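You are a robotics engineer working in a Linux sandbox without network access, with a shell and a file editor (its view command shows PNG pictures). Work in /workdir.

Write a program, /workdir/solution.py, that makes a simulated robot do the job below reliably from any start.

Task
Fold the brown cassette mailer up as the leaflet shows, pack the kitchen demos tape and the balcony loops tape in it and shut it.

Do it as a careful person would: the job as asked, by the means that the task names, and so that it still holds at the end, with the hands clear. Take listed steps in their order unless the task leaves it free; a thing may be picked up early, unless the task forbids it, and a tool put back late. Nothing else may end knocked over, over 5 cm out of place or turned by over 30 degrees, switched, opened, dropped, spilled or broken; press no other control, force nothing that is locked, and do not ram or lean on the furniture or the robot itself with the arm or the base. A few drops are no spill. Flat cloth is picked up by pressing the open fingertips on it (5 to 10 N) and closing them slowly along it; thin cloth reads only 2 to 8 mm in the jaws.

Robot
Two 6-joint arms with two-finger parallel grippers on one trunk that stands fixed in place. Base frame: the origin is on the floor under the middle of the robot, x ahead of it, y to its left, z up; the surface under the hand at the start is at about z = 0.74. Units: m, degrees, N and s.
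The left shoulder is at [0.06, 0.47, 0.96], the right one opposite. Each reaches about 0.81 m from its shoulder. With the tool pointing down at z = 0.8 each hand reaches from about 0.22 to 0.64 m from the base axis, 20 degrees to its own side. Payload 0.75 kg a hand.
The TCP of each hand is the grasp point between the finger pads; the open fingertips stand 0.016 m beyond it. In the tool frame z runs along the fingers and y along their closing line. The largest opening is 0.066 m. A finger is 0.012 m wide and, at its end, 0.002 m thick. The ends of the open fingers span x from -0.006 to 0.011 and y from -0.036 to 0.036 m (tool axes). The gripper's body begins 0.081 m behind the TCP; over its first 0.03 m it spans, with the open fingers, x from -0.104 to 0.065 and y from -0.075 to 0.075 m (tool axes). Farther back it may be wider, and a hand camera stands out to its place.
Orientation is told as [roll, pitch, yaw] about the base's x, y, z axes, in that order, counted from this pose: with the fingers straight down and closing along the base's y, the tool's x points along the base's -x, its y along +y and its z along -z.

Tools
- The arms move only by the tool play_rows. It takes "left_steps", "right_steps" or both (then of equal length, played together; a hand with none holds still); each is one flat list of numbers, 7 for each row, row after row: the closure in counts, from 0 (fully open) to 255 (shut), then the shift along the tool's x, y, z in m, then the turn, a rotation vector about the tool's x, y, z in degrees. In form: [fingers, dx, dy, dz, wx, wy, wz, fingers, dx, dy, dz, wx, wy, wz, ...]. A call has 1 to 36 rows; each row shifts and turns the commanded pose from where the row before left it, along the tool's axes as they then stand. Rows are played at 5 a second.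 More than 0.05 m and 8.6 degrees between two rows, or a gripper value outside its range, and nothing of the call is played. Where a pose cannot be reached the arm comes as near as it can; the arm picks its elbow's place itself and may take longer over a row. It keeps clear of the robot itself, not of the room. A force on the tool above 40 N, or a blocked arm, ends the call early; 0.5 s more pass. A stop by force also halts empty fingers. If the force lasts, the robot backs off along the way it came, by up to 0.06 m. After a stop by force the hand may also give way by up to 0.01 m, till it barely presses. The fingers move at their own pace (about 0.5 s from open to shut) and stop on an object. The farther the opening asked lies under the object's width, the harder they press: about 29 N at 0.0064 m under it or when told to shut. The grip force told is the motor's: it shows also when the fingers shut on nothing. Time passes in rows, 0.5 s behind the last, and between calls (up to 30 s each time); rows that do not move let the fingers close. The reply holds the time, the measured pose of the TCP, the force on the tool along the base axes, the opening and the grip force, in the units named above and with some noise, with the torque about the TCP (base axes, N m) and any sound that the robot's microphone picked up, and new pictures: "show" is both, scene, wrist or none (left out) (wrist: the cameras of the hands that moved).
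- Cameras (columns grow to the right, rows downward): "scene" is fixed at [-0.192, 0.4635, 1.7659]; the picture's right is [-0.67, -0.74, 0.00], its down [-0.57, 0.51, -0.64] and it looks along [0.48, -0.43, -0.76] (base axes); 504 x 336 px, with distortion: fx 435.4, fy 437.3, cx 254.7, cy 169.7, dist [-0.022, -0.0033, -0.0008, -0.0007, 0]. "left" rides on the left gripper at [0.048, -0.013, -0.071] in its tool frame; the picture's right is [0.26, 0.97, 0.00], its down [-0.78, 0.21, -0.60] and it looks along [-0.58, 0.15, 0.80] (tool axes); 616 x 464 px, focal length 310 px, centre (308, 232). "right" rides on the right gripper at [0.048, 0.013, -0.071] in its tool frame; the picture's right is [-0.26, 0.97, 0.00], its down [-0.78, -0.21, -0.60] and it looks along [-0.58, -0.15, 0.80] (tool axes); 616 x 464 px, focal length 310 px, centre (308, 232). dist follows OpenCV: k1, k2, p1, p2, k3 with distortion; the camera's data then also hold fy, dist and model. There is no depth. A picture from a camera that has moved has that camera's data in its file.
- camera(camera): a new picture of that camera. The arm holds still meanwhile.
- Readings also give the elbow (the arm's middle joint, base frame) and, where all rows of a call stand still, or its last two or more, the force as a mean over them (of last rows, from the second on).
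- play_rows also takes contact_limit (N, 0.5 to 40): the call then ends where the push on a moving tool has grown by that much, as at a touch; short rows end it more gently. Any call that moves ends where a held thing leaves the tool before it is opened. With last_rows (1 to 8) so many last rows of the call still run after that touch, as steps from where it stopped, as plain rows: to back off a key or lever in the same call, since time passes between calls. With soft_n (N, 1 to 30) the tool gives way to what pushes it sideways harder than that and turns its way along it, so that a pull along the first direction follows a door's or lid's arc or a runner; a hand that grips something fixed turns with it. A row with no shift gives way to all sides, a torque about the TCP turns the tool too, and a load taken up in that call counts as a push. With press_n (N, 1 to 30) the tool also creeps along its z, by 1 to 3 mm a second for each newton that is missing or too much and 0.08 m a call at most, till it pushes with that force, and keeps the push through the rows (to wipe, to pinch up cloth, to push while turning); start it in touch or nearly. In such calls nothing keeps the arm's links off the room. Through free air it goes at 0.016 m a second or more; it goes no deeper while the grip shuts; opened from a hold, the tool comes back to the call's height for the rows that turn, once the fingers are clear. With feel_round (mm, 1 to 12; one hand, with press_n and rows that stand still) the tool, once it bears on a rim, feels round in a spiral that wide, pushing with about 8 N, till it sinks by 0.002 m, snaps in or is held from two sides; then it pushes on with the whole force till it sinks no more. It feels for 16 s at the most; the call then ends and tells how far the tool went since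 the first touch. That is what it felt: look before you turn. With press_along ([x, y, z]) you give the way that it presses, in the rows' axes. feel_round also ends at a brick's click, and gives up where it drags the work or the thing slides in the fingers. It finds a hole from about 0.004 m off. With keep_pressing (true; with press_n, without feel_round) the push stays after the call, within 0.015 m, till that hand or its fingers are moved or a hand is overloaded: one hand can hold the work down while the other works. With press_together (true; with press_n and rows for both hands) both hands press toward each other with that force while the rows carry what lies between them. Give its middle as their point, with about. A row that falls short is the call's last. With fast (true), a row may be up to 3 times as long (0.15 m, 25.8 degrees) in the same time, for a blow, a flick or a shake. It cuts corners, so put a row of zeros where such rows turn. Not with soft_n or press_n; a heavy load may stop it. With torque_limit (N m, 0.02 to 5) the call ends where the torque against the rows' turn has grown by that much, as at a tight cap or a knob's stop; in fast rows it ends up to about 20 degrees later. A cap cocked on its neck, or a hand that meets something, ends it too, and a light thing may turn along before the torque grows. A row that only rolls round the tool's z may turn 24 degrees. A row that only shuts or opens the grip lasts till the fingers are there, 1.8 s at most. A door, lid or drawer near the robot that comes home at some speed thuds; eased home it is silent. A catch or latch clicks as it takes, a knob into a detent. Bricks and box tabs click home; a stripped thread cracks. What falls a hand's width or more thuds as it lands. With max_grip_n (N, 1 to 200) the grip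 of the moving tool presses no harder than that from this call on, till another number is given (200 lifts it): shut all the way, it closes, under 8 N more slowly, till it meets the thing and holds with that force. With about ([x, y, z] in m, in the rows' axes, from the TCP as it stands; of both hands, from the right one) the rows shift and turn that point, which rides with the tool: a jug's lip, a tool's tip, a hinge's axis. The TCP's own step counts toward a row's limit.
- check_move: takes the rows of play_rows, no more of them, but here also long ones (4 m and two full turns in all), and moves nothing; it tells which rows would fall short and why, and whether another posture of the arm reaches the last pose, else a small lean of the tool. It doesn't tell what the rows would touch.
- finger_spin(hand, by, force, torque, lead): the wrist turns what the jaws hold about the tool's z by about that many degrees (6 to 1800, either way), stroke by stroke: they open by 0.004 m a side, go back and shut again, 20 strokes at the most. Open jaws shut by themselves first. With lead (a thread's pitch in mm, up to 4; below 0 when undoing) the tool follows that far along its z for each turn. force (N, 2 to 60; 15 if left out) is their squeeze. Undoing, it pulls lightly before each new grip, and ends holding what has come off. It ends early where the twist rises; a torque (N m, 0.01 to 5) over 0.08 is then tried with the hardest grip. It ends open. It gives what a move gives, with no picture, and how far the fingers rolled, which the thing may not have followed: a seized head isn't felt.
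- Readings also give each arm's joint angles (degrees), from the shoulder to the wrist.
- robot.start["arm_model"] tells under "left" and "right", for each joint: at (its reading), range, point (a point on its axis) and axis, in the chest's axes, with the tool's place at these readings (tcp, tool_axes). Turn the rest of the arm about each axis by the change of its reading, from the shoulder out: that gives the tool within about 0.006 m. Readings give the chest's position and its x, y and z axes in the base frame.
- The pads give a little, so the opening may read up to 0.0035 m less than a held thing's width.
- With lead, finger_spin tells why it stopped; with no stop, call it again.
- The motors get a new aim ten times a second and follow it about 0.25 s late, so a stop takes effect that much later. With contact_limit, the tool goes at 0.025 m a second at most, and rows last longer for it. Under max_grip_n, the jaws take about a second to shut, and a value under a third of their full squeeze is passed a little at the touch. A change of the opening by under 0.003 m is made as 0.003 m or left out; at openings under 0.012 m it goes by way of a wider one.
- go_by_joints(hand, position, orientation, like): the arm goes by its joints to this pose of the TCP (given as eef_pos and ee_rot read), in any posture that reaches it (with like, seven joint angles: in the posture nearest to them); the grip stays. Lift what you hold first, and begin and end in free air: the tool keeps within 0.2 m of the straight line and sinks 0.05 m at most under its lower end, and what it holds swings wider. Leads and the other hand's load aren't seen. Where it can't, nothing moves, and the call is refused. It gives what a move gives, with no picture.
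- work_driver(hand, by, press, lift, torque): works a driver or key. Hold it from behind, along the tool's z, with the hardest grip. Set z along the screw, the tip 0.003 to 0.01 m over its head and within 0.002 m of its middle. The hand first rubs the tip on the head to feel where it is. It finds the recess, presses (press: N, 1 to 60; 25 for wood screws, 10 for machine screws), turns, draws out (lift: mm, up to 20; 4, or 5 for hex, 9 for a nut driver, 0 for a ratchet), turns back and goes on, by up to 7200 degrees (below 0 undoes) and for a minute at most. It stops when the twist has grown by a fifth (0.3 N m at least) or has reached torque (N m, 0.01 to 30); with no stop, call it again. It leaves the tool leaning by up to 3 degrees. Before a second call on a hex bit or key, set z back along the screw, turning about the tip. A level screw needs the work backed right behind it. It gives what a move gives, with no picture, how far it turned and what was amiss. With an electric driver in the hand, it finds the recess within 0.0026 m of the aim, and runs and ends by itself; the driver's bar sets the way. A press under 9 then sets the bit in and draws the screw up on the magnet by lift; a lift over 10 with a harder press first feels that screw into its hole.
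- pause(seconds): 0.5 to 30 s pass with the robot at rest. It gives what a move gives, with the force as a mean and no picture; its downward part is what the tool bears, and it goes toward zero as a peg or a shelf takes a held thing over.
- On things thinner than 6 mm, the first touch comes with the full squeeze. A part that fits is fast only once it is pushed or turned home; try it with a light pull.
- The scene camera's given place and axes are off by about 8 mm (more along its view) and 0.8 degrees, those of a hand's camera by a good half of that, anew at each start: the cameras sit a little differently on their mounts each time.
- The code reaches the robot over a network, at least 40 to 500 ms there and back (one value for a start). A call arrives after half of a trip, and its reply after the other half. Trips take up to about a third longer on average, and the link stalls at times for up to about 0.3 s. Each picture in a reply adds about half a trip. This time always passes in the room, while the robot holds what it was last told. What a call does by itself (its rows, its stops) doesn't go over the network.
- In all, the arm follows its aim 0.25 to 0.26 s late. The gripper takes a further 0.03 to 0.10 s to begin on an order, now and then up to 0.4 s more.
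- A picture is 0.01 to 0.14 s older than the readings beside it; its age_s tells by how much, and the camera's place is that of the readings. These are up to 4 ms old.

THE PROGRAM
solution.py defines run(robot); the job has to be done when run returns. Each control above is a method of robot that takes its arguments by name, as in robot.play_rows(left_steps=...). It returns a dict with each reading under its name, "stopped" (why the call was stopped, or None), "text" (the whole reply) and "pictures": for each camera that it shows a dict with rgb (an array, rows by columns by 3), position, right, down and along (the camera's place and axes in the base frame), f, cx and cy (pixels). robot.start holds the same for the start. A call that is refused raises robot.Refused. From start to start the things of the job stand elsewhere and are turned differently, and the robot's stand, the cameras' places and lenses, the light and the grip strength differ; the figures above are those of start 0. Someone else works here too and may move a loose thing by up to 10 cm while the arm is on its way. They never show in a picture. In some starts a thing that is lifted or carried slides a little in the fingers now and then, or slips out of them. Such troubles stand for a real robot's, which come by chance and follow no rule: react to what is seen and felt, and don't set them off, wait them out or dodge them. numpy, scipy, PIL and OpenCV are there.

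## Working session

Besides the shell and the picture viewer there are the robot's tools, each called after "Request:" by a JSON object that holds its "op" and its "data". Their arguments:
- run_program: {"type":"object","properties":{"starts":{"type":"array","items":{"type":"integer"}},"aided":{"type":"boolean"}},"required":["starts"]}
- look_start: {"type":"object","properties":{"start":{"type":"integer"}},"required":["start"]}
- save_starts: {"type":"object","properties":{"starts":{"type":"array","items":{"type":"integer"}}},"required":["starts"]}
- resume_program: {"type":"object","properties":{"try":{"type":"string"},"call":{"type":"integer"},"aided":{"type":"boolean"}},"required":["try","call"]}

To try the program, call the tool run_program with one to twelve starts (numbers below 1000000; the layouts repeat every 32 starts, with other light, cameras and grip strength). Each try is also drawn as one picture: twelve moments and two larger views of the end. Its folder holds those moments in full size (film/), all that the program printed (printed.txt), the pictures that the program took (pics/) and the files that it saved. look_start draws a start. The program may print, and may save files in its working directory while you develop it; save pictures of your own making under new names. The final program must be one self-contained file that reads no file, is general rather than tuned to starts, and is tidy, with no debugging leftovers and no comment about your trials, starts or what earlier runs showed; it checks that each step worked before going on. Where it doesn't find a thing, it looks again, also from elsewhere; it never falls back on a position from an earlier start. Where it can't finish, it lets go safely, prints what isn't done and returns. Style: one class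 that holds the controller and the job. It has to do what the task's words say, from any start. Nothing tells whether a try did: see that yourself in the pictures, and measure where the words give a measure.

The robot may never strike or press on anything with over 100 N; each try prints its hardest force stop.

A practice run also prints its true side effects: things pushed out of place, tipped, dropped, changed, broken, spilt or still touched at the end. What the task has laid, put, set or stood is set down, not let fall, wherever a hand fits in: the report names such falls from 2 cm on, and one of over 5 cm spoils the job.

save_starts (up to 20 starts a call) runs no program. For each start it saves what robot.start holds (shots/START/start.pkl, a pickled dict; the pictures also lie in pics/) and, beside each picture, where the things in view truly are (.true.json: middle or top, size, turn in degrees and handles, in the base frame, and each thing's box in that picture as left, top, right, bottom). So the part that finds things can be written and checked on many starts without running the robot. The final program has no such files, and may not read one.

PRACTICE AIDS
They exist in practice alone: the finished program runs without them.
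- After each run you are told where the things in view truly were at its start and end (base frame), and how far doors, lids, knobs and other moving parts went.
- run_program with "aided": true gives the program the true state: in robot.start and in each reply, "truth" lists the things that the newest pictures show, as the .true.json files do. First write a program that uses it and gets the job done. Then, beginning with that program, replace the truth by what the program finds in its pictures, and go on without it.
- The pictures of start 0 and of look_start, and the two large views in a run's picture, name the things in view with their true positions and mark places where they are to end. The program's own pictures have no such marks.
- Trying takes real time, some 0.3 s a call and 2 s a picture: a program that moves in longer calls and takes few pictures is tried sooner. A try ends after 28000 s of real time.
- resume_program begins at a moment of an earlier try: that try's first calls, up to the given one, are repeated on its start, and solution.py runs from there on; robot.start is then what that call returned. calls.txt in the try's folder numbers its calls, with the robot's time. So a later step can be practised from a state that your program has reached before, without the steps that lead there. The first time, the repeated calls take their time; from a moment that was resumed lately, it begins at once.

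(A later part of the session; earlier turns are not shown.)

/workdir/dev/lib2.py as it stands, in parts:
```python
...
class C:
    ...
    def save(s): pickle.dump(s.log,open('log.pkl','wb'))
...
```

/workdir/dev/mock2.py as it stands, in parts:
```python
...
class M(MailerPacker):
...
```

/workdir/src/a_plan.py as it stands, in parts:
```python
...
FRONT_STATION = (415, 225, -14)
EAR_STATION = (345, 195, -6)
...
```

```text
truly, at the start (base frame, m): brown cassette mailer middle [0.265, 0.158, 0.742], turned -114.0 degrees; kitchen demos tape middle [0.382, -0.051, 0.785], turned -81.0 degrees; brown cassette mailer inside top [0.269, 0.156, 0.743], turned -114.0 degrees; balcony loops tape middle [0.395, -0.13, 0.784], turned -81.0 degrees; tape stand middle [0.388, -0.09, 0.754], turned -81.0 degrees; brown cassette mailer right lid wing middle [0.376, 0.007, 0.741], turned to -0.0 degrees (shut 90.0, open 0.0); brown cassette mailer right back ear middle [0.297, 0.031, 0.742], turned to 0.0 degrees (shut 90.0, open 0.0); brown cassette mailer left back ear middle [0.38, 0.22, 0.742], turned to -0.0 degrees (shut 90.0, open 0.0); brown cassette mailer left inner wall middle [0.336, 0.319, 0.742], turned to 0.0 degrees (shut 90.0, open 0.0); brown cassette mailer left wall top middle [0.323, 0.29, 0.742], turned to 0.0 degrees (shut 90.0, open 0.0); brown cassette mailer left outer wall middle [0.31, 0.261, 0.742], turned to 0.0 degrees (shut 90.0, open 0.0); brown cassette mailer right inner wall middle [0.194, -0.004, 0.742], turned to -0.0 degrees (shut 90.0, open 0.0); brown cassette mailer right wall top middle [0.207, 0.025, 0.742], turned to -0.0 degrees (shut 90.0, open 0.0); brown cassette mailer left lid wing middle [0.451, 0.178, 0.742], turned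 to -0.0 degrees (shut 90.0, open 0.0); brown cassette mailer right outer wall middle [0.22, 0.055, 0.742], turned to 0.0 degrees (shut 90.0, open 0.0); brown cassette mailer lid middle [0.413, 0.093, 0.742], turned to -0.0 degrees (shut 90.0, open 0.0)
truly, at the end (base frame, m): brown cassette mailer middle [0.311, 0.187, 0.741], turned -114.0 degrees; kitchen demos tape middle [0.382, -0.051, 0.784], turned -81.0 degrees; brown cassette mailer inside top [0.314, 0.186, 0.743], turned -114.0 degrees; balcony loops tape middle [0.395, -0.129, 0.784], turned -81.0 degrees; brown cassette mailer right lid wing middle [0.354, 0.067, 0.845], turned to 0.2 degrees (shut 90.0, open 0.0); brown cassette mailer tuck flap middle [0.414, 0.142, 0.917], turned to 0.1 degrees (shut 90.0, open 0.0); brown cassette mailer left lid wing middle [0.429, 0.237, 0.845], turned to 0.3 degrees (shut 90.0, open 0.0); brown cassette mailer left front ear middle [0.3, 0.304, 0.769], turned to -3.9 degrees (shut 90.0, open 0.0); brown cassette mailer lid middle [0.391, 0.152, 0.845], turned to -0.1 degrees (shut 90.0, open 0.0); brown cassette mailer right back ear middle [0.325, 0.068, 0.768], turned to 0.1 degrees (shut 90.0, open 0.0); brown cassette mailer front wall middle [0.26, 0.21, 0.77], turned to 83.8 degrees (shut 90.0, open 0.0); brown cassette mailer left back ear middle [0.409, 0.256, 0.767], turned to -1.9 degrees (shut 90.0, open 0.0); brown cassette mailer left outer wall middle [0.356, 0.29, 0.742], turned to 0.6 degrees (shut 90.0, open 0.0); brown cassette mailer left wall top middle [0.369, 0.32, 0.742], turned to 1.1 degrees (shut 90.0, open 0.0); brown cassette mailer left inner wall middle [0.382, 0.349, 0.744], turned to 1.2 degrees (shut 90.0, open 0.0); brown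 cassette mailer right inner wall middle [0.24, 0.026, 0.742], turned to -0.4 degrees (shut 90.0, open 0.0)
truly, parts that move: brown cassette mailer right lid wing turns from 90 (shut) to 0 (open) degrees: -0 at the start, -0 to 0.2 on the way, 0.2 at the end; brown cassette mailer right back ear turns from 90 (shut) to 0 (open) degrees: 0 at the start, 0 to 0.4 on the way, 0.1 at the end; brown cassette mailer left back ear turns from 90 (shut) to 0 (open) degrees: -0 at the start, -21.9 to 63.8 on the way, -1.9 at the end; brown cassette mailer left inner wall turns from 90 (shut) to 0 (open) degrees: 0 at the start, 0 to 1.7 on the way, 1.2 at the end; brown cassette mailer left wall top turns from 90 (shut) to 0 (open) degrees: 0 at the start, 0 to 7.2 on the way, 1.1 at the end; brown cassette mailer left outer wall turns from 90 (shut) to 0 (open) degrees: 0 at the start, 0 to 2.7 on the way, 0.6 at the end; brown cassette mailer right inner wall turns from 90 (shut) to 0 (open) degrees: -0 at the start, -0.4 to -0 on the way, -0.4 at the end; brown cassette mailer right wall top turns from 90 (shut) to 0 (open) degrees: -0 at the start, -0.4 to -0 on the way, -0.4 at the end
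4 setbacks; stopped by hook

start 82: the program ran to its end; ended at 1394 s after 511 calls; force stops 0; side effects: none; picture: runs/096_start82/film.png
truly, at the start (base frame, m): brown cassette mailer middle [0.341, 0.133, 0.741], turned -87.0 degrees; kitchen demos tape middle [0.363, -0.178, 0.784], turned -75.0 degrees; brown cassette mailer inside top [0.345, 0.133, 0.743], turned -87.0 degrees; balcony loops tape middle [0.384, -0.255, 0.784], turned -75.0 degrees; tape stand middle [0.374, -0.217, 0.753], turned -75.0 degrees; brown cassette mailer right inner wall middle [0.352, -0.043, 0.741], turned to 0.0 degrees (shut 90.0, open 0.0); brown cassette mailer front wall middle [0.26, 0.128, 0.741], turned to 0.0 degrees (shut 90.0, open 0.0); brown cassette mailer right wall top middle [0.35, -0.012, 0.741], turned to 0.0 degrees (shut 90.0, open 0.0); brown cassette mailer back wall middle [0.423, 0.138, 0.741], turned to -0.0 degrees (shut 90.0, open 0.0); brown cassette mailer right outer wall middle [0.348, 0.021, 0.741], turned to -0.0 degrees (shut 90.0, open 0.0); brown cassette mailer right front ear middle [0.268, 0.025, 0.741], turned to -0.0 degrees (shut 90.0, open 0.0); brown cassette mailer left outer wall middle [0.334, 0.245, 0.741], turned to -0.0 degrees (shut 90.0, open 0.0); brown cassette mailer left front ear middle [0.255, 0.231, 0.741], turned to -0.0 degrees (shut 90.0, open 0.0); brown cassette mailer right back ear middle [0.427, 0.035, 0.741], turned to 0.0 degrees (shut 90.0, open 0.0); brown cassette mailer left back ear middle [0.415, 0.241, 0.741], turned to 0.0 degrees (shut 90.0, open 0.0); brown cassette mailer left wall top middle [0.332, 0.278, 0.741], turned to 0.0 degrees (shut 90.0, open 0.0)
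truly, at the end (base frame, m): brown cassette mailer right wall top middle [0.342, 0.045, 0.799], turned to 91.1 degrees (shut 90.0, open 0.0); brown cassette mailer left wall top middle [0.375, 0.202, 0.8], turned to 87.6 degrees (shut 90.0, open 0.0); brown cassette mailer right lid wing middle [0.345, 0.055, 0.776], turned to 95.5 degrees (shut 90.0, open 0.0); brown cassette mailer left lid wing middle [0.374, 0.192, 0.776], turned to 93.4 degrees (shut 90.0, open 0.0); brown cassette mailer right outer wall middle [0.341, 0.042, 0.771], turned to 89.5 degrees (shut 90.0, open 0.0); brown cassette mailer left outer wall middle [0.376, 0.205, 0.771], turned to 89.5 degrees (shut 90.0, open 0.0); brown cassette mailer right inner wall middle [0.343, 0.049, 0.771], turned to 88.2 degrees (shut 90.0, open 0.0); brown cassette mailer left inner wall middle [0.374, 0.198, 0.771], turned to 91.7 degrees (shut 90.0, open 0.0); brown cassette mailer lid middle [0.359, 0.123, 0.797], turned to 91.5 degrees (shut 90.0, open 0.0); brown cassette mailer front wall middle [0.307, 0.134, 0.77], turned to 89.3 degrees (shut 90.0, open 0.0); brown cassette mailer tuck flap middle [0.31, 0.134, 0.769], turned to 88.1 degrees (shut 90.0, open 0.0); brown cassette mailer back wall middle [0.409, 0.113, 0.771], turned to 91.1 degrees (shut 90.0, open 0.0); tape stand middle [0.374, -0.217, 0.753], turned -75.0 degrees
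truly, parts that move: brown cassette mailer right inner wall turns from 90 (shut) to 0 (open) degrees: 0 at the start, -0.1 to 111.2 on the way, 88.2 at the end; brown cassette mailer front wall turns from 90 (shut) to 0 (open) degrees: 0 at the start, 0 to 143.3 on the way, 89.3 at the end; brown cassette mailer right wall top turns from 90 (shut) to 0 (open) degrees: 0 at the start, 0 to 93.4 on the way, 91.1 at the end; brown cassette mailer back wall turns from 90 (shut) to 0 (open) degrees: -0 at the start, -0.1 to 131.9 on the way, 91.1 at the end; brown cassette mailer right outer wall turns from 90 (shut) to 0 (open) degrees: -0 at the start, -0 to 90.5 on the way, 89.5 at the end; brown cassette mailer right front ear turns from 90 (shut) to 0 (open) degrees: -0 at the start, -15.6 to 143.6 on the way, 89.4 at the end; brown cassette mailer left outer wall turns from 90 (shut) to 0 (open) degrees: -0 at the start, -0 to 90.4 on the way, 89.5 at the end; brown cassette mailer left front ear turns from 90 (shut) to 0 (open) degrees: -0 at the start, -29.6 to 144.8 on the way, 89.4 at the end
0 setbacks; Done: both tapes are packed and the mailer is shut.
```

```bash
cd /workdir; for s in 69 70 71 80 78 73 74 76; do echo == $s; grep -v " roll \| clos \| move w\|heard click" runs/096_start$s/log.txt | grep -B2 -A1 Setback | cut -c1-170 | head -16; done
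```

```text
== 69
  381 kitchen demos tape [ 392.8 -114.6] -7.5 ([0.395, -0.117, 0.784], -8.0)
  388 STOP stopped in row 6 (right hand): the held thing left the tool; the commanded pose 
Setback: the right hand does not hold the kitchen demos tape: it is 0.0 mm open
398 t1187 box 355,115,-10 e[-1.   1.1  0.8] q0.96 c0 li=0/-1
Setback: the kitchen demos tape is not to be seen
438 t1257 box 355,115,-10 e[-0.9  1.   0.7] q0.95 c0 li=-0/-1
Setback: the kitchen demos tape is not to be seen
478 t1328 box 355,115,-10 e[-0.8  1.2  0.7] q0.96 c0 li=-0/-1
Setback: the kitchen demos tape is not to be seen
518 t1398 box 355,115,-10 e[-0.8  1.   0.8] q0.95 c0 
== 70
  385 kitchen demos tape [ 474.1 -217.3] -7.4 ([0.482, -0.216, 0.784], -7.0)
  394 STOP stopped in row 6 (right hand): the held thing left the tool; the commanded pose 
Setback: the right hand does not hold the kitchen demos tape: it is 0.0 mm open
404 t1132 box 357,115,-11 e[-4.2 -2.6  0.2] q0.90 c1 li=1/-1
Setback: the kitchen demos tape is not to be seen
429 t1175 box 357,115,-11 e[-4.3 -2.7  0.2] q0.89 c0 li=1/-1
Setback: the kitchen demos tape is not to be seen
454 t1217 box 357,115,-11 e[-4.5 -2.8  0.2] q0.91 c0 li=1/-1
Setback: the kitchen demos tape is not to be seen
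479 t1260 box 357,115,-11 e[-4.5 -2.5  0.3] q0.89 c0 
== 71
150 t336 box 418,217,-10 e[-1.1 -0.1 -0.5] q0.91 c0 fr=0 lfe=30/31
166 t408 box 315,184,-24 e[-2.3  1.2 -0.4] q0.80 c0 fr=84/84 lfe=-6/-4
Setback: right hand out of reach, approached as far as the arm can
181 t431 box 316,184,-24 e[-1.4  1.1 -0.5] q0.84 c0 fr=84/84 ba=72/71 lfe=-5/-4 lbe=-2/-2 rfe=0/-10
Setback: right hand out of reach, approached as far as the arm can
198 t457 box 317,183,-24 e[-1.   1.2 -0.5] q0.85 c1 fr=85/84 ba=72/71 lfe=-6/-4 lbe=-2/-2 rfe=0/-10
Setback: right hand out of reach, approached as far as the arm can
215 t483 box 316,183,-24 e[-1.4  0.9 -0.5] q0.86 c0 fr=85/84 ba=72/71 lfe=-6/-4 lbe=-2/-2 rfe=0/-10
Setback: right hand out of reach, approached as far as the arm can
232 t509 box 316,184,-25 e[-1.2  1.1 -0.5] q0.85 c0 rfe=0/-10
== 80
151 t337 box 420,220,-8 e[10.3 -3.   0.5] q0.95 c0 fr=0 lfe=31/28
166 t409 box 320,184,-24 e[9.  0.7 0.1] q0.77 c0 fr=85 lfe=-4/-4
Setback: right hand out of reach, approached as far as the arm can
180 t432 box 320,183,-24 e[10.   0.5  0.1] q0.83 c0 fr=85/84 ba=71/71 lfe=-4/-4 lbe=-2/-2 rfe=0/-11
Setback: right hand out of reach, approached as far as the arm can
195 t457 box 320,184,-24 e[9.6 0.8 0.2] q0.82 c1 fr=84/84 ba=71 lfe=-4/-4 lbe=-1/-2 rfe=0/-11
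Setback: right hand out of reach, approached as far as the arm can
212 t484 box 320,184,-24 e[9.7 0.7 0.1] q0.82 c0 fr=85/84 ba=71 lfe=-4/-4 lbe=-1/-2 rfe=0/-11
Setback: right hand out of reach, approached as far as the arm can
228 t510 box 320,184,-24 e[9.7 0.6 0.1] q0.82 c0 rfe=0/-11
== 78
446 t1390 box 362,114,-10 e[4.2 2.6 1.4] q0.91 c1 ba=98/90 li=-12/2 fl=78/73 lw=0/8 rw=0/6
465 t1468 box 357,118,-7 e[6.3 3.5 1.2] q0.90 c1 li=2/2 lw=94/35 rw=0/5
Setback: the left arm would pass a joint's limit
474 t1499 box 357,117,-7 e[6.2 3.1 1.3] q0.95 c1 li=4/2 lw=94/35 rw=6/5
Setback: the left arm would pass a joint's limit
483 t1529 box 356,117,-7 e[6.  3.1 1.3] q0.94 c1 li=4/2 lw=94/35 rw=6/5
Setback: the left arm would pass a joint's limit
492 t1559 box 356,117,-7 e[6.  3.2 1.3] q0.95 c1 li=3/2 lw=93/35 rw=6/5
Setback: the left arm would pass a joint's limit
501 t1589 box 356,117,-7 e[6.  3.  1.3] q0.95 c0 lw=93/35 rfe=84/90
== 73
92 t203 box 333,195,15 e[ 6.2 -4.   0.4] q0.89 c0 ba=-0/0 lbe=32/30
104 t228 box 315,214,-0 e[ 6.8 -1.1 -0.3] q0.87 c0 ba=-0/-0 lbe=29/30
Setback: the robot refused a move: it found no way there; nothing moved
124 t302 box 422,212,-8 e[ 8.4 -0.6  0. ] q0.86 c0 ba=76/75 lbe=-4/-4
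Setback: left hand out of reach, approached as far as the arm can
140 t331 box 335,208,-21 e[ 6.9  2.4 -0.4] q0.87 c0 fr=-0/0 lfe=2/1
== 74
  391 kitchen demos tape [ 381.9 -221.5] -3.0 ([0.377, -0.227, 0.784], -4.0)
  397 STOP stopped in row 5 (right hand): the held thing left the tool; the commanded pose 
Setback: the right hand does not hold the kitchen demos tape: it is 0.0 mm open
407 t1199 box 359,118,-10 e[-0.4  5.   0.6] q0.95 c0 li=0/-0 rt=90/83 ri=90/96
== 76
170 t389 box 418,219,-8 e[-2.2  0.8 -0.7] q0.94 c0 fr=-0 lfe=12/11
186 t422 box 417,220,-6 e[-1.7  1.7 -0.3] q0.93 c0 fr=-0 lfe=28/27
Setback: left hand out of reach, approached as far as the arm can
200 t445 box 418,220,-6 e[-1.6  1.6 -0.2] q0.94 c0 fr=-0 lfe=28/27
Setback: left hand out of reach, approached as far as the arm can
215 t469 box 417,220,-6 e[-1.7  1.5 -0.2] q0.94 c0 fr=0 lfe=27/27
```

```bash
cd /workdir; awk '/squared/{p=1} p{print}' runs/096_start75/log.txt | cut -c1-150 | head -42; echo; grep -h -A0 "fr=8.* lfe=-" runs/09[26]_*/log.txt | grep -v "ba=" | cut -c1-90; grep -A9 "box 417,220,-6 e\[-1.7  1.7" runs/096_start76/log.txt | cut -c1-120;  sed -n '150,166p' runs/096_start71/calls.txt | cut -c1-150
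```

```text
  squared fr=85 ba=92 lbe=76 lfe=91
271 roll w63.1 g0 tip [ -7.  -55.   60.7] F [-2. -8.  2.] dy 6 z0 ro=90.2 rt=67.8 ri=14.6 fr=84.4
272 roll w49.0 g0 tip [ -4.  -55.4  34.6] F [ -4. -10.   2.] dy 11 z0 ro=89.8 rt=70.5 ri=51.1 fr=84.4
273 roll w41.7 g0 tip [ -5.4 -65.2  18. ] F [ -5. -10.   3.] dy 11 z0 ro=89.6 rt=71.5 ri=78.3 ba=91.4 fr=84.4
274 clos w27.4 g1 tip [ -8.5 -71.7   2.2] F [4. 9. 1.] dy 11 z0 ro=89.0 rt=72.0 ri=96.5 ba=91.5 fr=84.4
275 clos w8.3 g20 tip [ -5.3 -81.5   2.2] F [2. 6. 0.] dy 4 z1 ro=90.0 rt=69.2 ri=110.9 fr=84.4
278 move w11.2 g16 tip [ -5.  -81.7  35.7] F [0. 1. 0.] dy 0 z19 ro=89.9 rt=67.5 ri=111.2 fr=84.4
279 move w8.3 g19 tip [-10.  -93.5   1.8] F [ 0.  4. 28.] dy -8 z0 ro=90.0 rt=70.2 ri=109.9 fr=84.4
  held up -2.2284 move w9.9 g19 tip [ -5.8 -82.4  34.5] F [ 3.  6. -1.] dy 0 z19 ro=90.1 rt=66.5 ri=113.4 fr=84.4
285 move w8.3 g18 tip [-11.6 -96.2   4.2] F [ 4. 13. 17.] dy -10 z0 ro=90.0 rt=69.4 ri=110.7 fr=84.4
  held up 0.2290 move w10.5 g16 tip [ -6.  -81.9  36.6] F [-3. -5. -6.] dy 0 z18 ro=90.1 rt=64.9 ri=114.3 fr=84.3
291 move w8.5 g16 tip [-11.2 -99.6   6.9] F [ 2. 13. 16.] dy -14 z1 ro=90.1 rt=68.0 ri=112.0 fr=84.3
  held up 2.9296 move w9.5 g21 tip [ -4.8 -82.6  35.2] F [ 4.  6. -0.] dy 0 z16 ro=90.1 rt=64.7 ri=115.1 fr=84.1
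297 move w8.3 g18 tip [-10.  -93.3   5.6] F [ 0.  4. 22.] dy -8 z0 ro=90.1 rt=67.8 ri=112.2 fr=84.1
  held up 1.6302 move w9.5 g18 tip [ -5.5 -82.5  33.8] F [5. 6. 0.] dy 0 z16 ro=90.1 rt=64.9 ri=114.9 fr=83.8
303 move w8.7 g16 tip [-10. -93.   2.] F [-1.  2. 28.] dy -8 z0 ro=90.3 rt=66.9 ri=113.0 fr=83.8
  held up -2.0308 move w11.1 g19 tip [ -5.4 -81.6  35.1] F [ 2.  3. -1.] dy 0 z18 ro=90.0 rt=64.6 ri=114.1 fr=83.6
309 move w8.5 g17 tip [-11.1 -96.4   5.1] F [ 3. 13. 18.] dy -11 z1 ro=90.1 rt=67.6 ri=112.4 fr=83.6
  held up 1.1314 move w9.4 g18 tip [ -5.3 -82.2  32.9] F [ 5. 10.  0.] dy 0 z16 ro=90.1 rt=64.9 ri=114.9 fr=83.3
315 move w8.5 g15 tip [ -10.3 -100.     7.4] F [ 2. 11. 16.] dy -14 z2 ro=90.0 rt=67.8 ri=112.2 fr=83.3
  held up 3.4320 move w9.4 g21 tip [ -5.6 -82.6  36.1] F [-2. -6.  0.] dy 0 z17 ro=90.1 rt=65.8 ri=114.1 fr=83.3
321 move w8.3 g19 tip [-10.1 -93.3   5.3] F [-1.  5. 21.] dy -8 z0 ro=90.0 rt=68.4 ri=111.6 fr=83.3
  held up 1.3Setback: the right inner wall did not click home
335 t936 box 327,114,-13 e[ 0.5  0.4 -0.6] q0.77 c1 fr=81 ba=69 lfe=20/77 lbe=82/63 ro=52/52 rt=28/40 ri=29/68
350 t970 box 338,124,-5 e[ 1.  -0.5  0.2] q0.86 c1 fr=85/85 ba=69/68 lfe=46/77 lbe=82/63 lo=0/7 ro=51/51 rt=50/40 ri=38/68
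  squared fr=85 ba=91 lbe=62 lfe=77
363 roll w52.0 g1 tip [ -4.2 -52.9  39.8] F [ -4. -10.   4.] dy 17 z0 ro=86.9 rt=33.9 ri=85.5 ba=79.6 fr=85.4
  364 STOP stopped in row 6 (right hand): the held thing left the tool; the commanded pose 
365 roll w39.9 g0 tip [ -5.9 -64.   16.5] F [2. 5. 1.] dy 9 z0 ro=87.9 rt=53.4 ri=95.5 ba=80.2 fr=85.4
366 clos w25.8 g0 tip [ -7.1 -69.8   4.2] F [4. 8. 0.] dy 6 z1 ro=89.1 rt=56.8 ri=105.2 ba=80.2 fr=85.4
367 clos w8.3 g21 tip [ -5.1 -79.    5.8] F [-3. -5.  1.] dy 7 z4 ro=90.3 rt=61.6 ri=118.1 ba=80.3 fr=85.4
370 move w9.9 g18 tip [ -5.5 -80.2  38.1] F [ 4.  7. -0.] dy 2 z22 ro=90.3 rt=61.3 ri=118.3 ba=80.4 fr=85.5
371 move w8.3 g22 tip [-10.1 -91.4   2. ] F [-1.  4. 27.] dy -7 z1 ro=90.3 rt=63.7 ri=116.1 ba=80.7 fr=85.5
  held up -2.0376 move w9.5 g17 tip [ -6.2 -79.1  37.1] F [ 5.  8. -0.] dy 3 z22 ro=90.2 rt=62.7 ri=117.0 ba=80.6 fr=84.6
377 move w8.3 g17 tip [-11.9 -95.1   5.4] F [ 2.  9. 18.] dy -10 z1 ro=90.2 rt=64.3 ri=115.5 ba=80.8 fr=84.6
  held up 1.4382 move w9.7 g17 tip [ -5.5 -78.   40.6] F [-2. -3. -5.] dy 4 z21 ro=90.3 rt=62.4 ri=117.3 ba=80.7 fr=84.1
383 move w8.3 g22 tip [-11.3 -96.8   9.2] F [ 3. 13. 16.] dy -12 z3 ro=90.3 rt=63.3 ri=116.5 ba=80.8 fr=84.1
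  held up 5.2388 move w9.2 g21 tip [ -6.  -77.   39.7] F [0. 2. 0.] dy 6 z20 ro=90.3 rt=61.6 ri=118.1 ba=80.6 fr=84.1
389 move w8.3 g20 tip [-11.1 -90.1   8.3] F [-2.  3. 23.] dy -6 z1 ro=90.3 rt=63.4 ri=116.4 ba=80.7 fr=84.1
  held up 4.3394 move w9.4 g21 tip [ -6.7 -77.5  41.9] F [1. 3. 1.] dy 4 z21 ro=90.3 rt=62.1 ri=117.6 ba=80.7 fr=84.1
395 move w8.7 g18 tip [-10.4 -89.9   2.2] F [ 1.  6. 23.] dy -5 z1 ro=90.1 rt=66.2 ri=113.7 ba=80.9 fr=84.1
  held up -1.8400 move w9.9 g18 tip [ -6.9 -78.4  40. ] F [1. 2. 1.] dy 4 z24 ro=90.1 rt=64.2 ri=115.6 ba=80.8 fr=84.2

166 t408 box 315,184,-24 e[-2.3  1.2 -0.4] q0.80 c0 fr=84/84 lfe=-6/-4
--
--
--
--
166 t409 box 320,184,-24 e[9.  0.7 0.1] q0.77 c0 fr=85 lfe=-4/-4
--
--
--
186 t422 box 417,220,-6 e[-1.7  1.7 -0.3] q0.93 c0 fr=-0 lfe=28/27
Setback: left hand out of reach, approached as far as the arm can
200 t445 box 418,220,-6 e[-1.6  1.6 -0.2] q0.94 c0 fr=-0 lfe=28/27
Setback: left hand out of reach, approached as far as the arm can
215 t469 box 417,220,-6 e[-1.7  1.5 -0.2] q0.94 c0 fr=0 lfe=27/27
231 t544 box 361,196,-0 e[-1.9  1.7 -0.4] q0.92 c0 fr=86 lfe=5/4
263 t670 box 346,196,-6 e[-2.3  1.3 -0.7] q0.95 c1 fr=86 ba=63 lfe=85/86 lbe=82/78
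292 t800 box 348,197,-5 e[-1.9  1.1  0.2] q0.97 c1 fr=86/85 ba=62/62 rfe=80/85 rbe=82/81
318 t890 box 338,127,-4 e[-2.   2.  -0.4] q0.85 c1 fr=86/85 ba=63/63 lfe=83/85 lo=0/10 rfe=80/86 ro=51/51 rt=27/28 ri=3/
  squared fr=85 ba=93 lbe=76 lfe=85
150 336.2 s play_rows
151 341.0 s play_rows
152 342.6 s play_rows
153 343.6 s play_rows
154 345.4 s play_rows
155 347.0 s play_rows
156 354.9 s play_rows
157 357.9 s play_rows
158 388.4 s pause
159 392.3 s play_rows
160 394.9 s play_rows
161 396.3 s play_rows
162 398.7 s play_rows
163 404.6 s play_rows
164 405.4 s play_rows
165 406.4 s play_rows
166 407.6 s play_rows
```

```bash
cd /workdir; ls runs/096_start69/pics | tail -32 | tr '\n' ' '; echo; ls runs/096_start70/pics | tail -12 | tr '\n' ' '; cat dev/mock2.py | head -60
```

```text
540_right.json 540_right.png 542_right.json 542_right.png 544_right.json 544_right.png 546_right.json 546_right.png 548_right.json 548_right.png 550_right.json 550_right.png 552_right.json 552_right.png 554_right.json 554_right.png 556_right.json 556_right.png 558_right.json 558_right.png 560_right.json 560_right.png 563_right.json 563_right.png 565_right.json 565_right.png 567_right.json 567_right.png 573_left.json 573_left.png 574_right.json 574_right.png 
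519_right.json 519_right.png 521_right.json 521_right.png 523_right.json 523_right.png 525_right.json 525_right.png 528_left.json 528_left.png 529_right.json 529_right.png """offline check of prog.py: python3 dev/mock2.py layout [first stage] [last stage]"""
import sys,pickle,json,inspect
sys.path.insert(0,'/workdir')
from prog import *
import prog
np.set_printoptions(precision=1,suppress=True,linewidth=200)
def cloud(poly):
    p=np.array(poly,np.float32);g=np.stack(np.meshgrid(np.arange(p[:,0].min(),p[:,0].max()+1,6),np.arange(p[:,1].min(),p[:,1].max()+1,6)),-1).reshape(-1,2)
    g=[q for q in g if cv2.pointPolygonTest(p,(float(q[0]),float(q[1])),False)>=0]
    for a,b in zip(p,np.roll(p,1,0)): g+=[a+(b-a)*t for t in np.linspace(0,1,int(norm(b-a)/3)+2)]
    return np.c_[g,np.full(len(g),1.5),np.ones(len(g))]
CL={n:cloud(v[3]) for n,v in PANELS.items()}
def boxes(h):
    cy=-13 if h=='left' else 13
    return dict(rail=(-34,12,-77,77,88,113),cam=(10,59,cy-9,cy+9,82,105),motor=(-46,12,-20,20,113,150),d405=(-114,-45,-23,23,106,152),wrist=(-36,30,-30,30,150,240))
def boxpts(b,step=10):
    g=np.stack(np.meshgrid(*[np.linspace(b[2*i],b[2*i+1],int((b[2*i+1]-b[2*i])/step)+2) for i in range(3)]),-1).reshape(-1,3)
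    return g[np.any([np.isclose(g[:,i],b[2*i+k]) for i in range(3) for k in(0,1)],0)]
def hom(p): return np.c_[p,np.ones(len(p))]
def sdbox(p,b):
    d=np.maximum(np.array(b[::2])-p,p-np.array(b[1::2]));return norm(np.maximum(d,0),axis=1)+np.minimum(d.max(1),0)
def fingerpts(w):
    return np.array([(x,sg*(w/2+y),s) for s in np.arange(0,89,8.) for x in np.linspace(-4.8-min(.364*s,24),4.8+min(.2*s,13),3) for y in(0,min(2+.43*s,25)) for sg in(1,-1)])
def sdf(h,T,w,X):
    p=(X@inv(T).T)[:,:3]*[1,1,-1];out={k:sdbox(p,b) for k,b in boxes(h).items()}
    s=p[:,2];y=abs(p[:,1])-w/2
    out['finger']=np.max([-s,s-88,(-p[:,0]-4.8-.364*s)/1.064,(p[:,0]-4.8-.2*s)/1.02,-p[:,0]-29,p[:,0]-18,-y,(y-2-.43*s)/1.09,y-25],0)
    return out
BODY={h:np.vstack([boxpts(b,14) for b in boxes(h).values()]) for h in SIGN}
def truth_of(st):
    t={x['name']:x for c in('left','right','scene') for x in json.load(open(f'/workdir/shots/{st}/pics/000_{c}.true.json'))['things']}
    P=lambda x:place(1000*x['centre'][0],1000*x['centre'][1],(x['yaw']+180)%180-90)
    o={k:P(t[k]) for k in('brown cassette mailer','tape stand',*TAPES) if k in t};d={'kitchen demos tape':0,'tape stand':-40,'balcony loops tape':-80}
    k0=next(k for k in d if k in o)
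    return {**{k:o[k0]@shift(y=d[k]-d[k0]) for k in d},**o}
class Robot:
    Refused=RuntimeError
    def __init__(s,st): s.start=pickle.load(open(f'/workdir/shots/{st}/start.pkl','rb'))
class M(MailerPacker):
    def __init__(s,st):
        s.live=False;super().__init__(Robot(st));s.live=True;s.t=truth_of(st);s.box=s.t['brown cassette mailer'];s.rows=0;s.held=None;s.quiet=False;s.shown=set();s.worst={}
    def joints(s,h): return s.arms[h].goal if s.live else super().joints(h)
    def width(s,h): s.clicks=2;return s.arms[h].opening or 9
    def check_grip(s,*a): pass
    def settle(s,h): pass
    def view(s,h,picture=None): return SimpleNamespace(joints=s.joints(h),hand=h)
    views=[]
    def locate(s,views,changed): return SimpleNamespace(box=s.box,angles=s.angles,quality=1)
    def search_box(s,*a): return s.box
    def fit_tape(s,views,colour,g): return s.t[{v:k for k,v in TAPES.items()}[colour]]@shift(z=44),1
    def adjust(s,views):
        print('views',[sum(v.hand==h for v in views) for h in SIGN]);return True
    def call(s,tool,**a):
        s.reply={**s.reply,'stopped':None}
        if tool=='play_rows': s.rows+=len(a.get('left_steps') or a['right_steps'])/7+4
        if tool=='pause': s.rows+=5*a['seconds']
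        if tool=='go_by_joints':
            h=a['hand'];s.check([{h:(q,s.arms[h].opening)} for q in np.linspace(s.before,s.arms[h].goal,16)],True)
    def command(s,h,q):
        s.before=s.arms[h].goal;return super().command(h,q)
```

```bash
cd /workdir; sed -n 60,140p dev/mock2.py; grep -n "out of reach" runs/096_start76/calls.txt runs/096_start71/calls.txt runs/096_start73/calls.txt | head; sed -n '186,200p' runs/096_start76/calls.txt | tr '\n' ';'; echo; sed -n '166,181p' runs/096_start71/calls.txt | tr '\n' ';'
```

```text
        s.before=s.arms[h].goal;return super().command(h,q)
    def play(s,paths,**o):
        seq=[{} for _ in next(iter(paths.values()))]
        for h,p in paths.items():
            q=s.arms[h].goal
            for i,(T,w) in enumerate(p): q=s.solve(h,T,q);seq[i][h]=(q,w)
        s.check(seq);super().play(paths,**o)
    def check(s,seq,jump=False):
        names=[f.function for f in inspect.stack(0)];free='swing' in names or 'go_to_lookout' in names or 'look' in names
        rep={};F=folded(s.angles);last={h:a.goal for h,a in s.arms.items()}
        def note(k,v,i):
            if v<rep.get(k,(1e9,))[0]: rep[k]=(v,i)
        obj={k:CL[k]@(s.box@F[k]).T for k in CL}
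        obj['stand']=hom(boxpts((-70,70,-65,65,0,27)))@s.t['tape stand'].T
        for n in TAPES:
            if n not in s.packed: obj[n[:3]]=hom(boxpts((-55,55,-8.5,8.5,9,79),8))@s.t[n].T
        key=list(obj);X=np.vstack(list(obj.values()));own=np.concatenate([[i]*len(v) for i,v in enumerate(obj.values())])
        for i,row in enumerate(seq):
            st={h:row.get(h,(a.goal,a.opening)) for h,a in s.arms.items()}
            T={h:s.tcp(h,st[h][0])@TIP for h in SIGN};fp={h:fingerpts(st[h][1]) for h in SIGN}
            pts={h:hom(np.vstack([BODY[h],fp[h]])*[1,1,-1])@T[h].T for h in SIGN}
            fa={}
            for h in SIGN: p=linkage(h,st[h][0])[0];fa[h]=np.linspace(p[2],p[4],12)
            note('arm-arm',norm(fa['left'][:,None]-fa['right'][None],axis=2).min()-80,i)
            for h in SIGN:
                q,w=st[h];o=OTHER[h]
                for part,d in sdf(h,T[h],w,pts[o]).items(): note(f'{h[0]} {part}-other',d.min()-15,i)
                note(f'{h[0]} arm-other',norm(fa[h][:,None]-pts[o][None,::3,:3],axis=2).min()-40,i)
                if h not in row: continue
                m=np.degrees(np.minimum(q-JOINT_RANGE[:,0],JOINT_RANGE[:,1]-q));note(h[0]+" joint%d"%m.argmin(),m.min()-10,i);note(h[0]+' stretch',np.degrees(q[2])-30,i)
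                if not jump: note(h[0]+' jump',25-np.degrees(abs(q-last[h])).max(),i)
                last[h]=q
                near=norm(X[:,:3]-T[h][:3,3],axis=1)<280
                if near.any():
                  for part,d in sdf(h,T[h],w,X[near]).items():
                    for k in np.unique(own[near][d<12]):
                        if part=='finger' and not free and key[k] in CL: continue
                        note(f'{h[0]} {part}-{key[k]}',d[own[near]==k].min()-(10 if free else 6),i)
                d=norm(fa[h][:,None]-X[None,::5,:3],axis=2).min(0);note(f'{h[0]} arm-{key[own[::5][d.argmin()]]}',d.min()-40,i)
                Y=pts[h];n=len(fp[h]);note(h[0]+' plate',np.maximum(Y[:,0]-172,Y[:,2]-833).min()-13,i);note(h[0]+' table',Y[:-n,2].min()-748,i);note(h[0]+' tips-table',Y[-n:,2].min()-739.5,i)
        bad={k:v for k,v in rep.items() if v[0]<0}
        if bad:
            where=[f'{f.function}:{f.lineno}' for f in inspect.stack(0) if f.filename.endswith('prog.py') and f.function not in('play','track','move','approach','attain')]
            line=' '+' '.join(where)+(' JUMP' if jump else '')+f' {len(seq)} rows: '+', '.join(f'{k} {v:.0f}@{i}' for k,(v,i) in bad.items())
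            if line not in s.shown: print(line)
            s.shown.add(line)
    def find_tape(s,name):
        def cp(views,colour,plane,half,size): return inv(plane)@s.t[name]@shift(z=79),np.zeros(2)
        prog.colour_patch=cp;return super().find_tape(name)
    def pack_tape(s,name):
        s.k=getattr(s,'k',0)+1;prog.colour_patch=lambda *a:(shift(0,-8),np.array([-99*(s.k%2),0]));super().pack_tape(name)
def go(st,first=0,last=99):
    m=M(st)
    if first<=0: m.calibrate();m.look()
    for i,(name,done,step,changed) in enumerate(m.stages()):
        if i+1>last: break
        if i+1<first: chk=m.check;m.check=lambda *a:None
        else: print('STAGE',i+1,name,round(m.rows/5))
        for k in range(10):
            if done(): break
            try: step()
            except Setback as e:
                import traceback;print('  SETBACK',e,[f'{f.name}:{f.lineno}' for f in traceback.extract_tb(e.__traceback__)][1:]);return
            m.look(changed)
        else: print('NOT DONE')
        if i+1<first: del m.check
    print('time',m.rows/5)
if __name__=='__main__':
    go(*map(int,sys.argv[1:]))
186 422.4 s play_rows;187 427.6 s play_rows;188 429.4 s play_rows;189 430.5 s play_rows;190 431.6 s play_rows;191 432.6 s play_rows;192 434.1 s play_rows;193 435.0 s play_rows;194 436.0 s play_rows;195 439.6 s go_by_joints;196 440.7 s play_rows;197 441.7 s go_by_joints;198 442.6 s play_rows;199 443.8 s play_rows;200 445.1 s play_rows;
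166 407.6 s play_rows;167 411.6 s play_rows;168 414.0 s play_rows;169 415.4 s play_rows;170 416.5 s play_rows;171 417.5 s play_rows;172 418.9 s play_rows;173 420.1 s play_rows;174 420.9 s play_rows;175 423.5 s play_rows;176 425.4 s go_by_joints;177 426.4 s play_rows;178 428.2 s go_by_joints;179 429.0 s play_rows;180 430.0 s play_rows;181 431.1 s play_rows;
```

```bash
cd /workdir; python3 - <<'EOF'
from PIL import Image
import glob,re
def last(run,k):
    f=sorted(glob.glob(f'runs/{run}/pics/*_right.png'),key=lambda p:int(re.findall(r'(\d+)_right',p)[0]));return [f[i] for i in k]
fs=last('096_start69',(-2,-4,-14))+last('096_start70',(-2,-3,-5))
print(fs)
W=Image.new('RGB',(3*500,2*376))
for i,f in enumerate(fs): W.paste(Image.open(f).resize((500,376)),(i%3*500,i//3*376))
W.save('m.png')
EOF
```

```text
['runs/096_start69/pics/567_right.png', 'runs/096_start69/pics/563_right.png', 'runs/096_start69/pics/542_right.png', 'runs/096_start70/pics/525_right.png', 'runs/096_start70/pics/523_right.png', 'runs/096_start70/pics/519_right.png']
```

View /workdir/m.png

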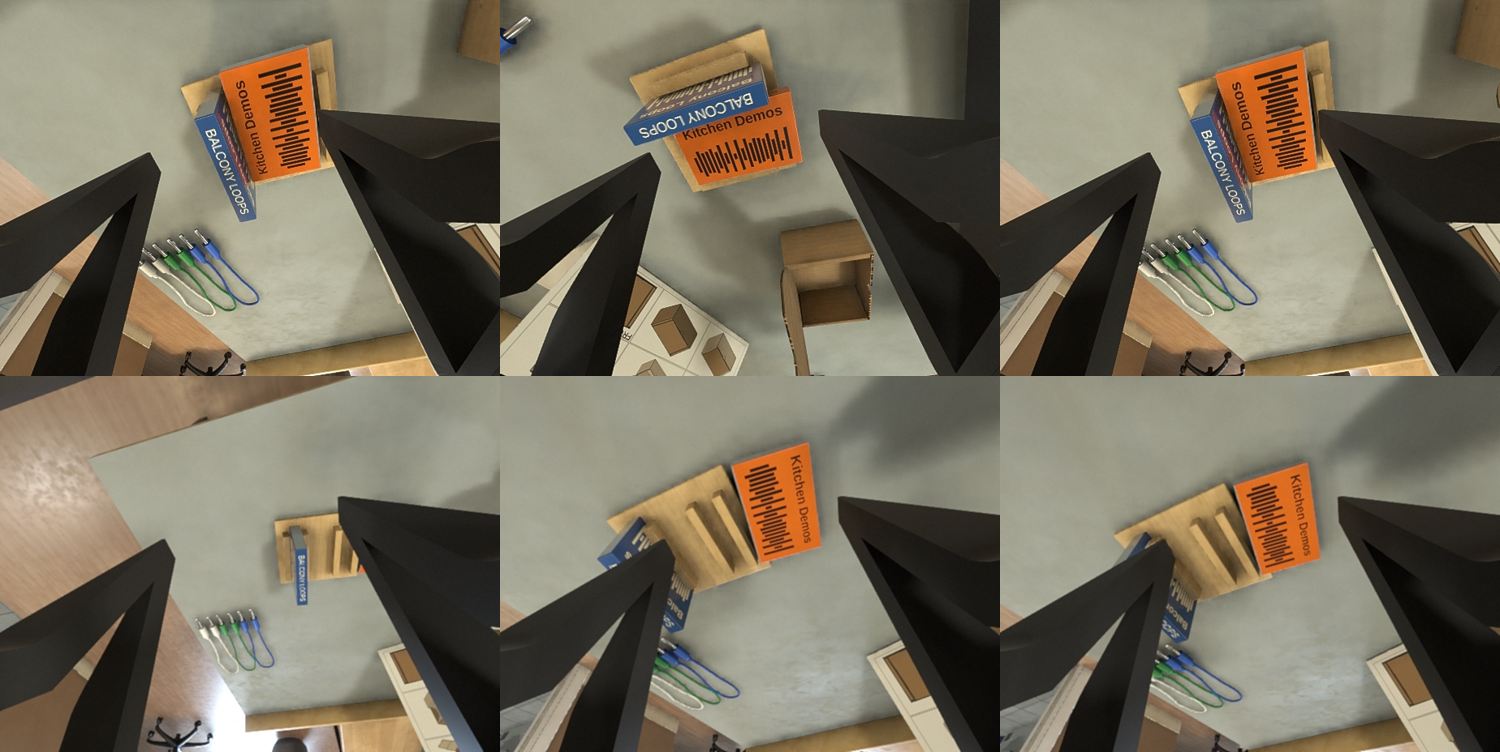

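```bash
cd /workdir; cat > dev/st.py <<'EOF'
import sys;sys.path.insert(0,'/workdir');sys.path.insert(0,'/workdir/dev')
from mock2 import *
def load(run,n,layout):
    m=M(layout);d=pickle.load(open(f'/workdir/runs/{run}/s{n}.pkl','rb'))
    for k in('box','angles','arms','creased','seated','packed'): setattr(m,k,d[k])
    return m
def tryit(f,*a):
    try: f(*a)
    except Setback as e:
        import traceback;print('  SETBACK',e,[f'{f.name}:{f.lineno}' for f in traceback.extract_tb(e.__traceback__)][1:])
EOF
ls shots | tr '\n' ' '; python3 - <<'EOF'
import sys;sys.path.insert(0,'dev')
from st import *
m=load('096_start76',186,12);print('76',[np.degrees(a.zero) for a in m.arms.values()],m.arms['left'].base[:3,3]);tryit(m.fold_wall,'front',FRONT_STATION,EAR_STATION)
m=load('096_start71',166,7);print('71');tryit(m.fold_ears,'left')
m=load('096_start71',166,7);print('71 left');tryit(m.hold_front,'left',EAR_STATION);tryit(m.release_front,'left')
m=load('096_start78',465,14);print('78',[np.degrees(a.zero) for a in m.arms.values()]);tryit(m.crease_wing,'right')
m=load('096_start73',124,9);print('73',[np.degrees(a.zero) for a in m.arms.values()]);tryit(m.fold_wall,'front',FRONT_STATION,EAR_STATION)
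EOF
sed -n '104,140p' runs/096_start73/calls.txt | awk '{printf "%s %s %s;",$1,$2,$4}'
```

```text
0 1 10 11 12 13 14 15 16 17 18 19 2 20 21 22 23 24 25 26 27 28 29 3 30 31 4 5 6 7 8 9 76 [array([ 0.5,  0.4, -0.2, -1.7,  0.5,  0.5]), array([-1. ,  0.1, -0.4,  2.6,  1.9, -3. ])] [-0.  -0.7  0.6]
 take_ear:875 fold_wall:902 6 rows: l plate -1@3
 take_ear:876 fold_wall:902 5 rows: l joint3 -2@3
71
 hold_front:921 fold_ears:963 4 rows: r plate -6@3
 hold_front:922 fold_ears:963 5 rows: r joint1 -1@4, r plate -25@4
 hold_front:923 fold_ears:963 3 rows: r joint1 -1@0, r plate -25@0
 carry:865 hold_front:926 fold_ears:963 10 rows: r joint1 -1@0, r plate -21@0
 hold_front:927 fold_ears:963 2 rows: r joint1 -1@1
 hold_front:930 fold_ears:963 2 rows: r joint1 -1@0
 release_front:935 fold_ears:968 1 rows: r joint1 -1@0
 release_front:936 fold_ears:968 3 rows: r joint1 -1@0
71 left
78 [array([-0.5,  0.1, -0.4, -0.1,  0.4, -4.5]), array([ 0.8,  0.8, -0.4, -2. , -2.6, -1.2])]
 swing:634 crease_wing:1316 29 rows: l joint5 -6@28
 crease_wing:1317 4 rows: l joint5 -11@2
  SETBACK the left arm would pass a joint's limit ['crease_wing:1317', 'approach:650', 'move:613', 'track:607', 'play:66', 'play:568']
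73 [array([ 0. ,  0.4, -0.2, -1.2, -1.4, -3.7]), array([ 0.1,  0.3, -0. , -2.4, -0.6,  0.4])]
104 228.3 play_rows;105 233.3 go_by_joints;106 234.7 play_rows;107 236.9 play_rows;108 238.1 play_rows;109 239.3 play_rows;110 240.5 play_rows;111 242.5 play_rows;112 244.4 play_rows;113 252.5 play_rows;114 255.3 play_rows;115 286.1 pause;116 289.5 play_rows;117 293.1 play_rows;118 294.7 play_rows;119 297.4 play_rows;120 298.7 play_rows;121 299.9 play_rows;122 301.1 play_rows;123 302.5 play_rows;124 306.7 play_rows;125 308.3 play_rows;126 311.3 play_rows;127 312.4 play_rows;128 313.4 go_by_joints;129 314.4 play_rows;130 319.0 go_by_joints;131 319.9 play_rows;132 321.1 play_rows;133 322.6 play_rows;134 324.7 play_rows;135 326.2 play_rows;136 327.2 play_rows;137 328.6 play_rows;138 329.8 play_rows;139 331.2 play_rows;140 333.7 play_rows;
```

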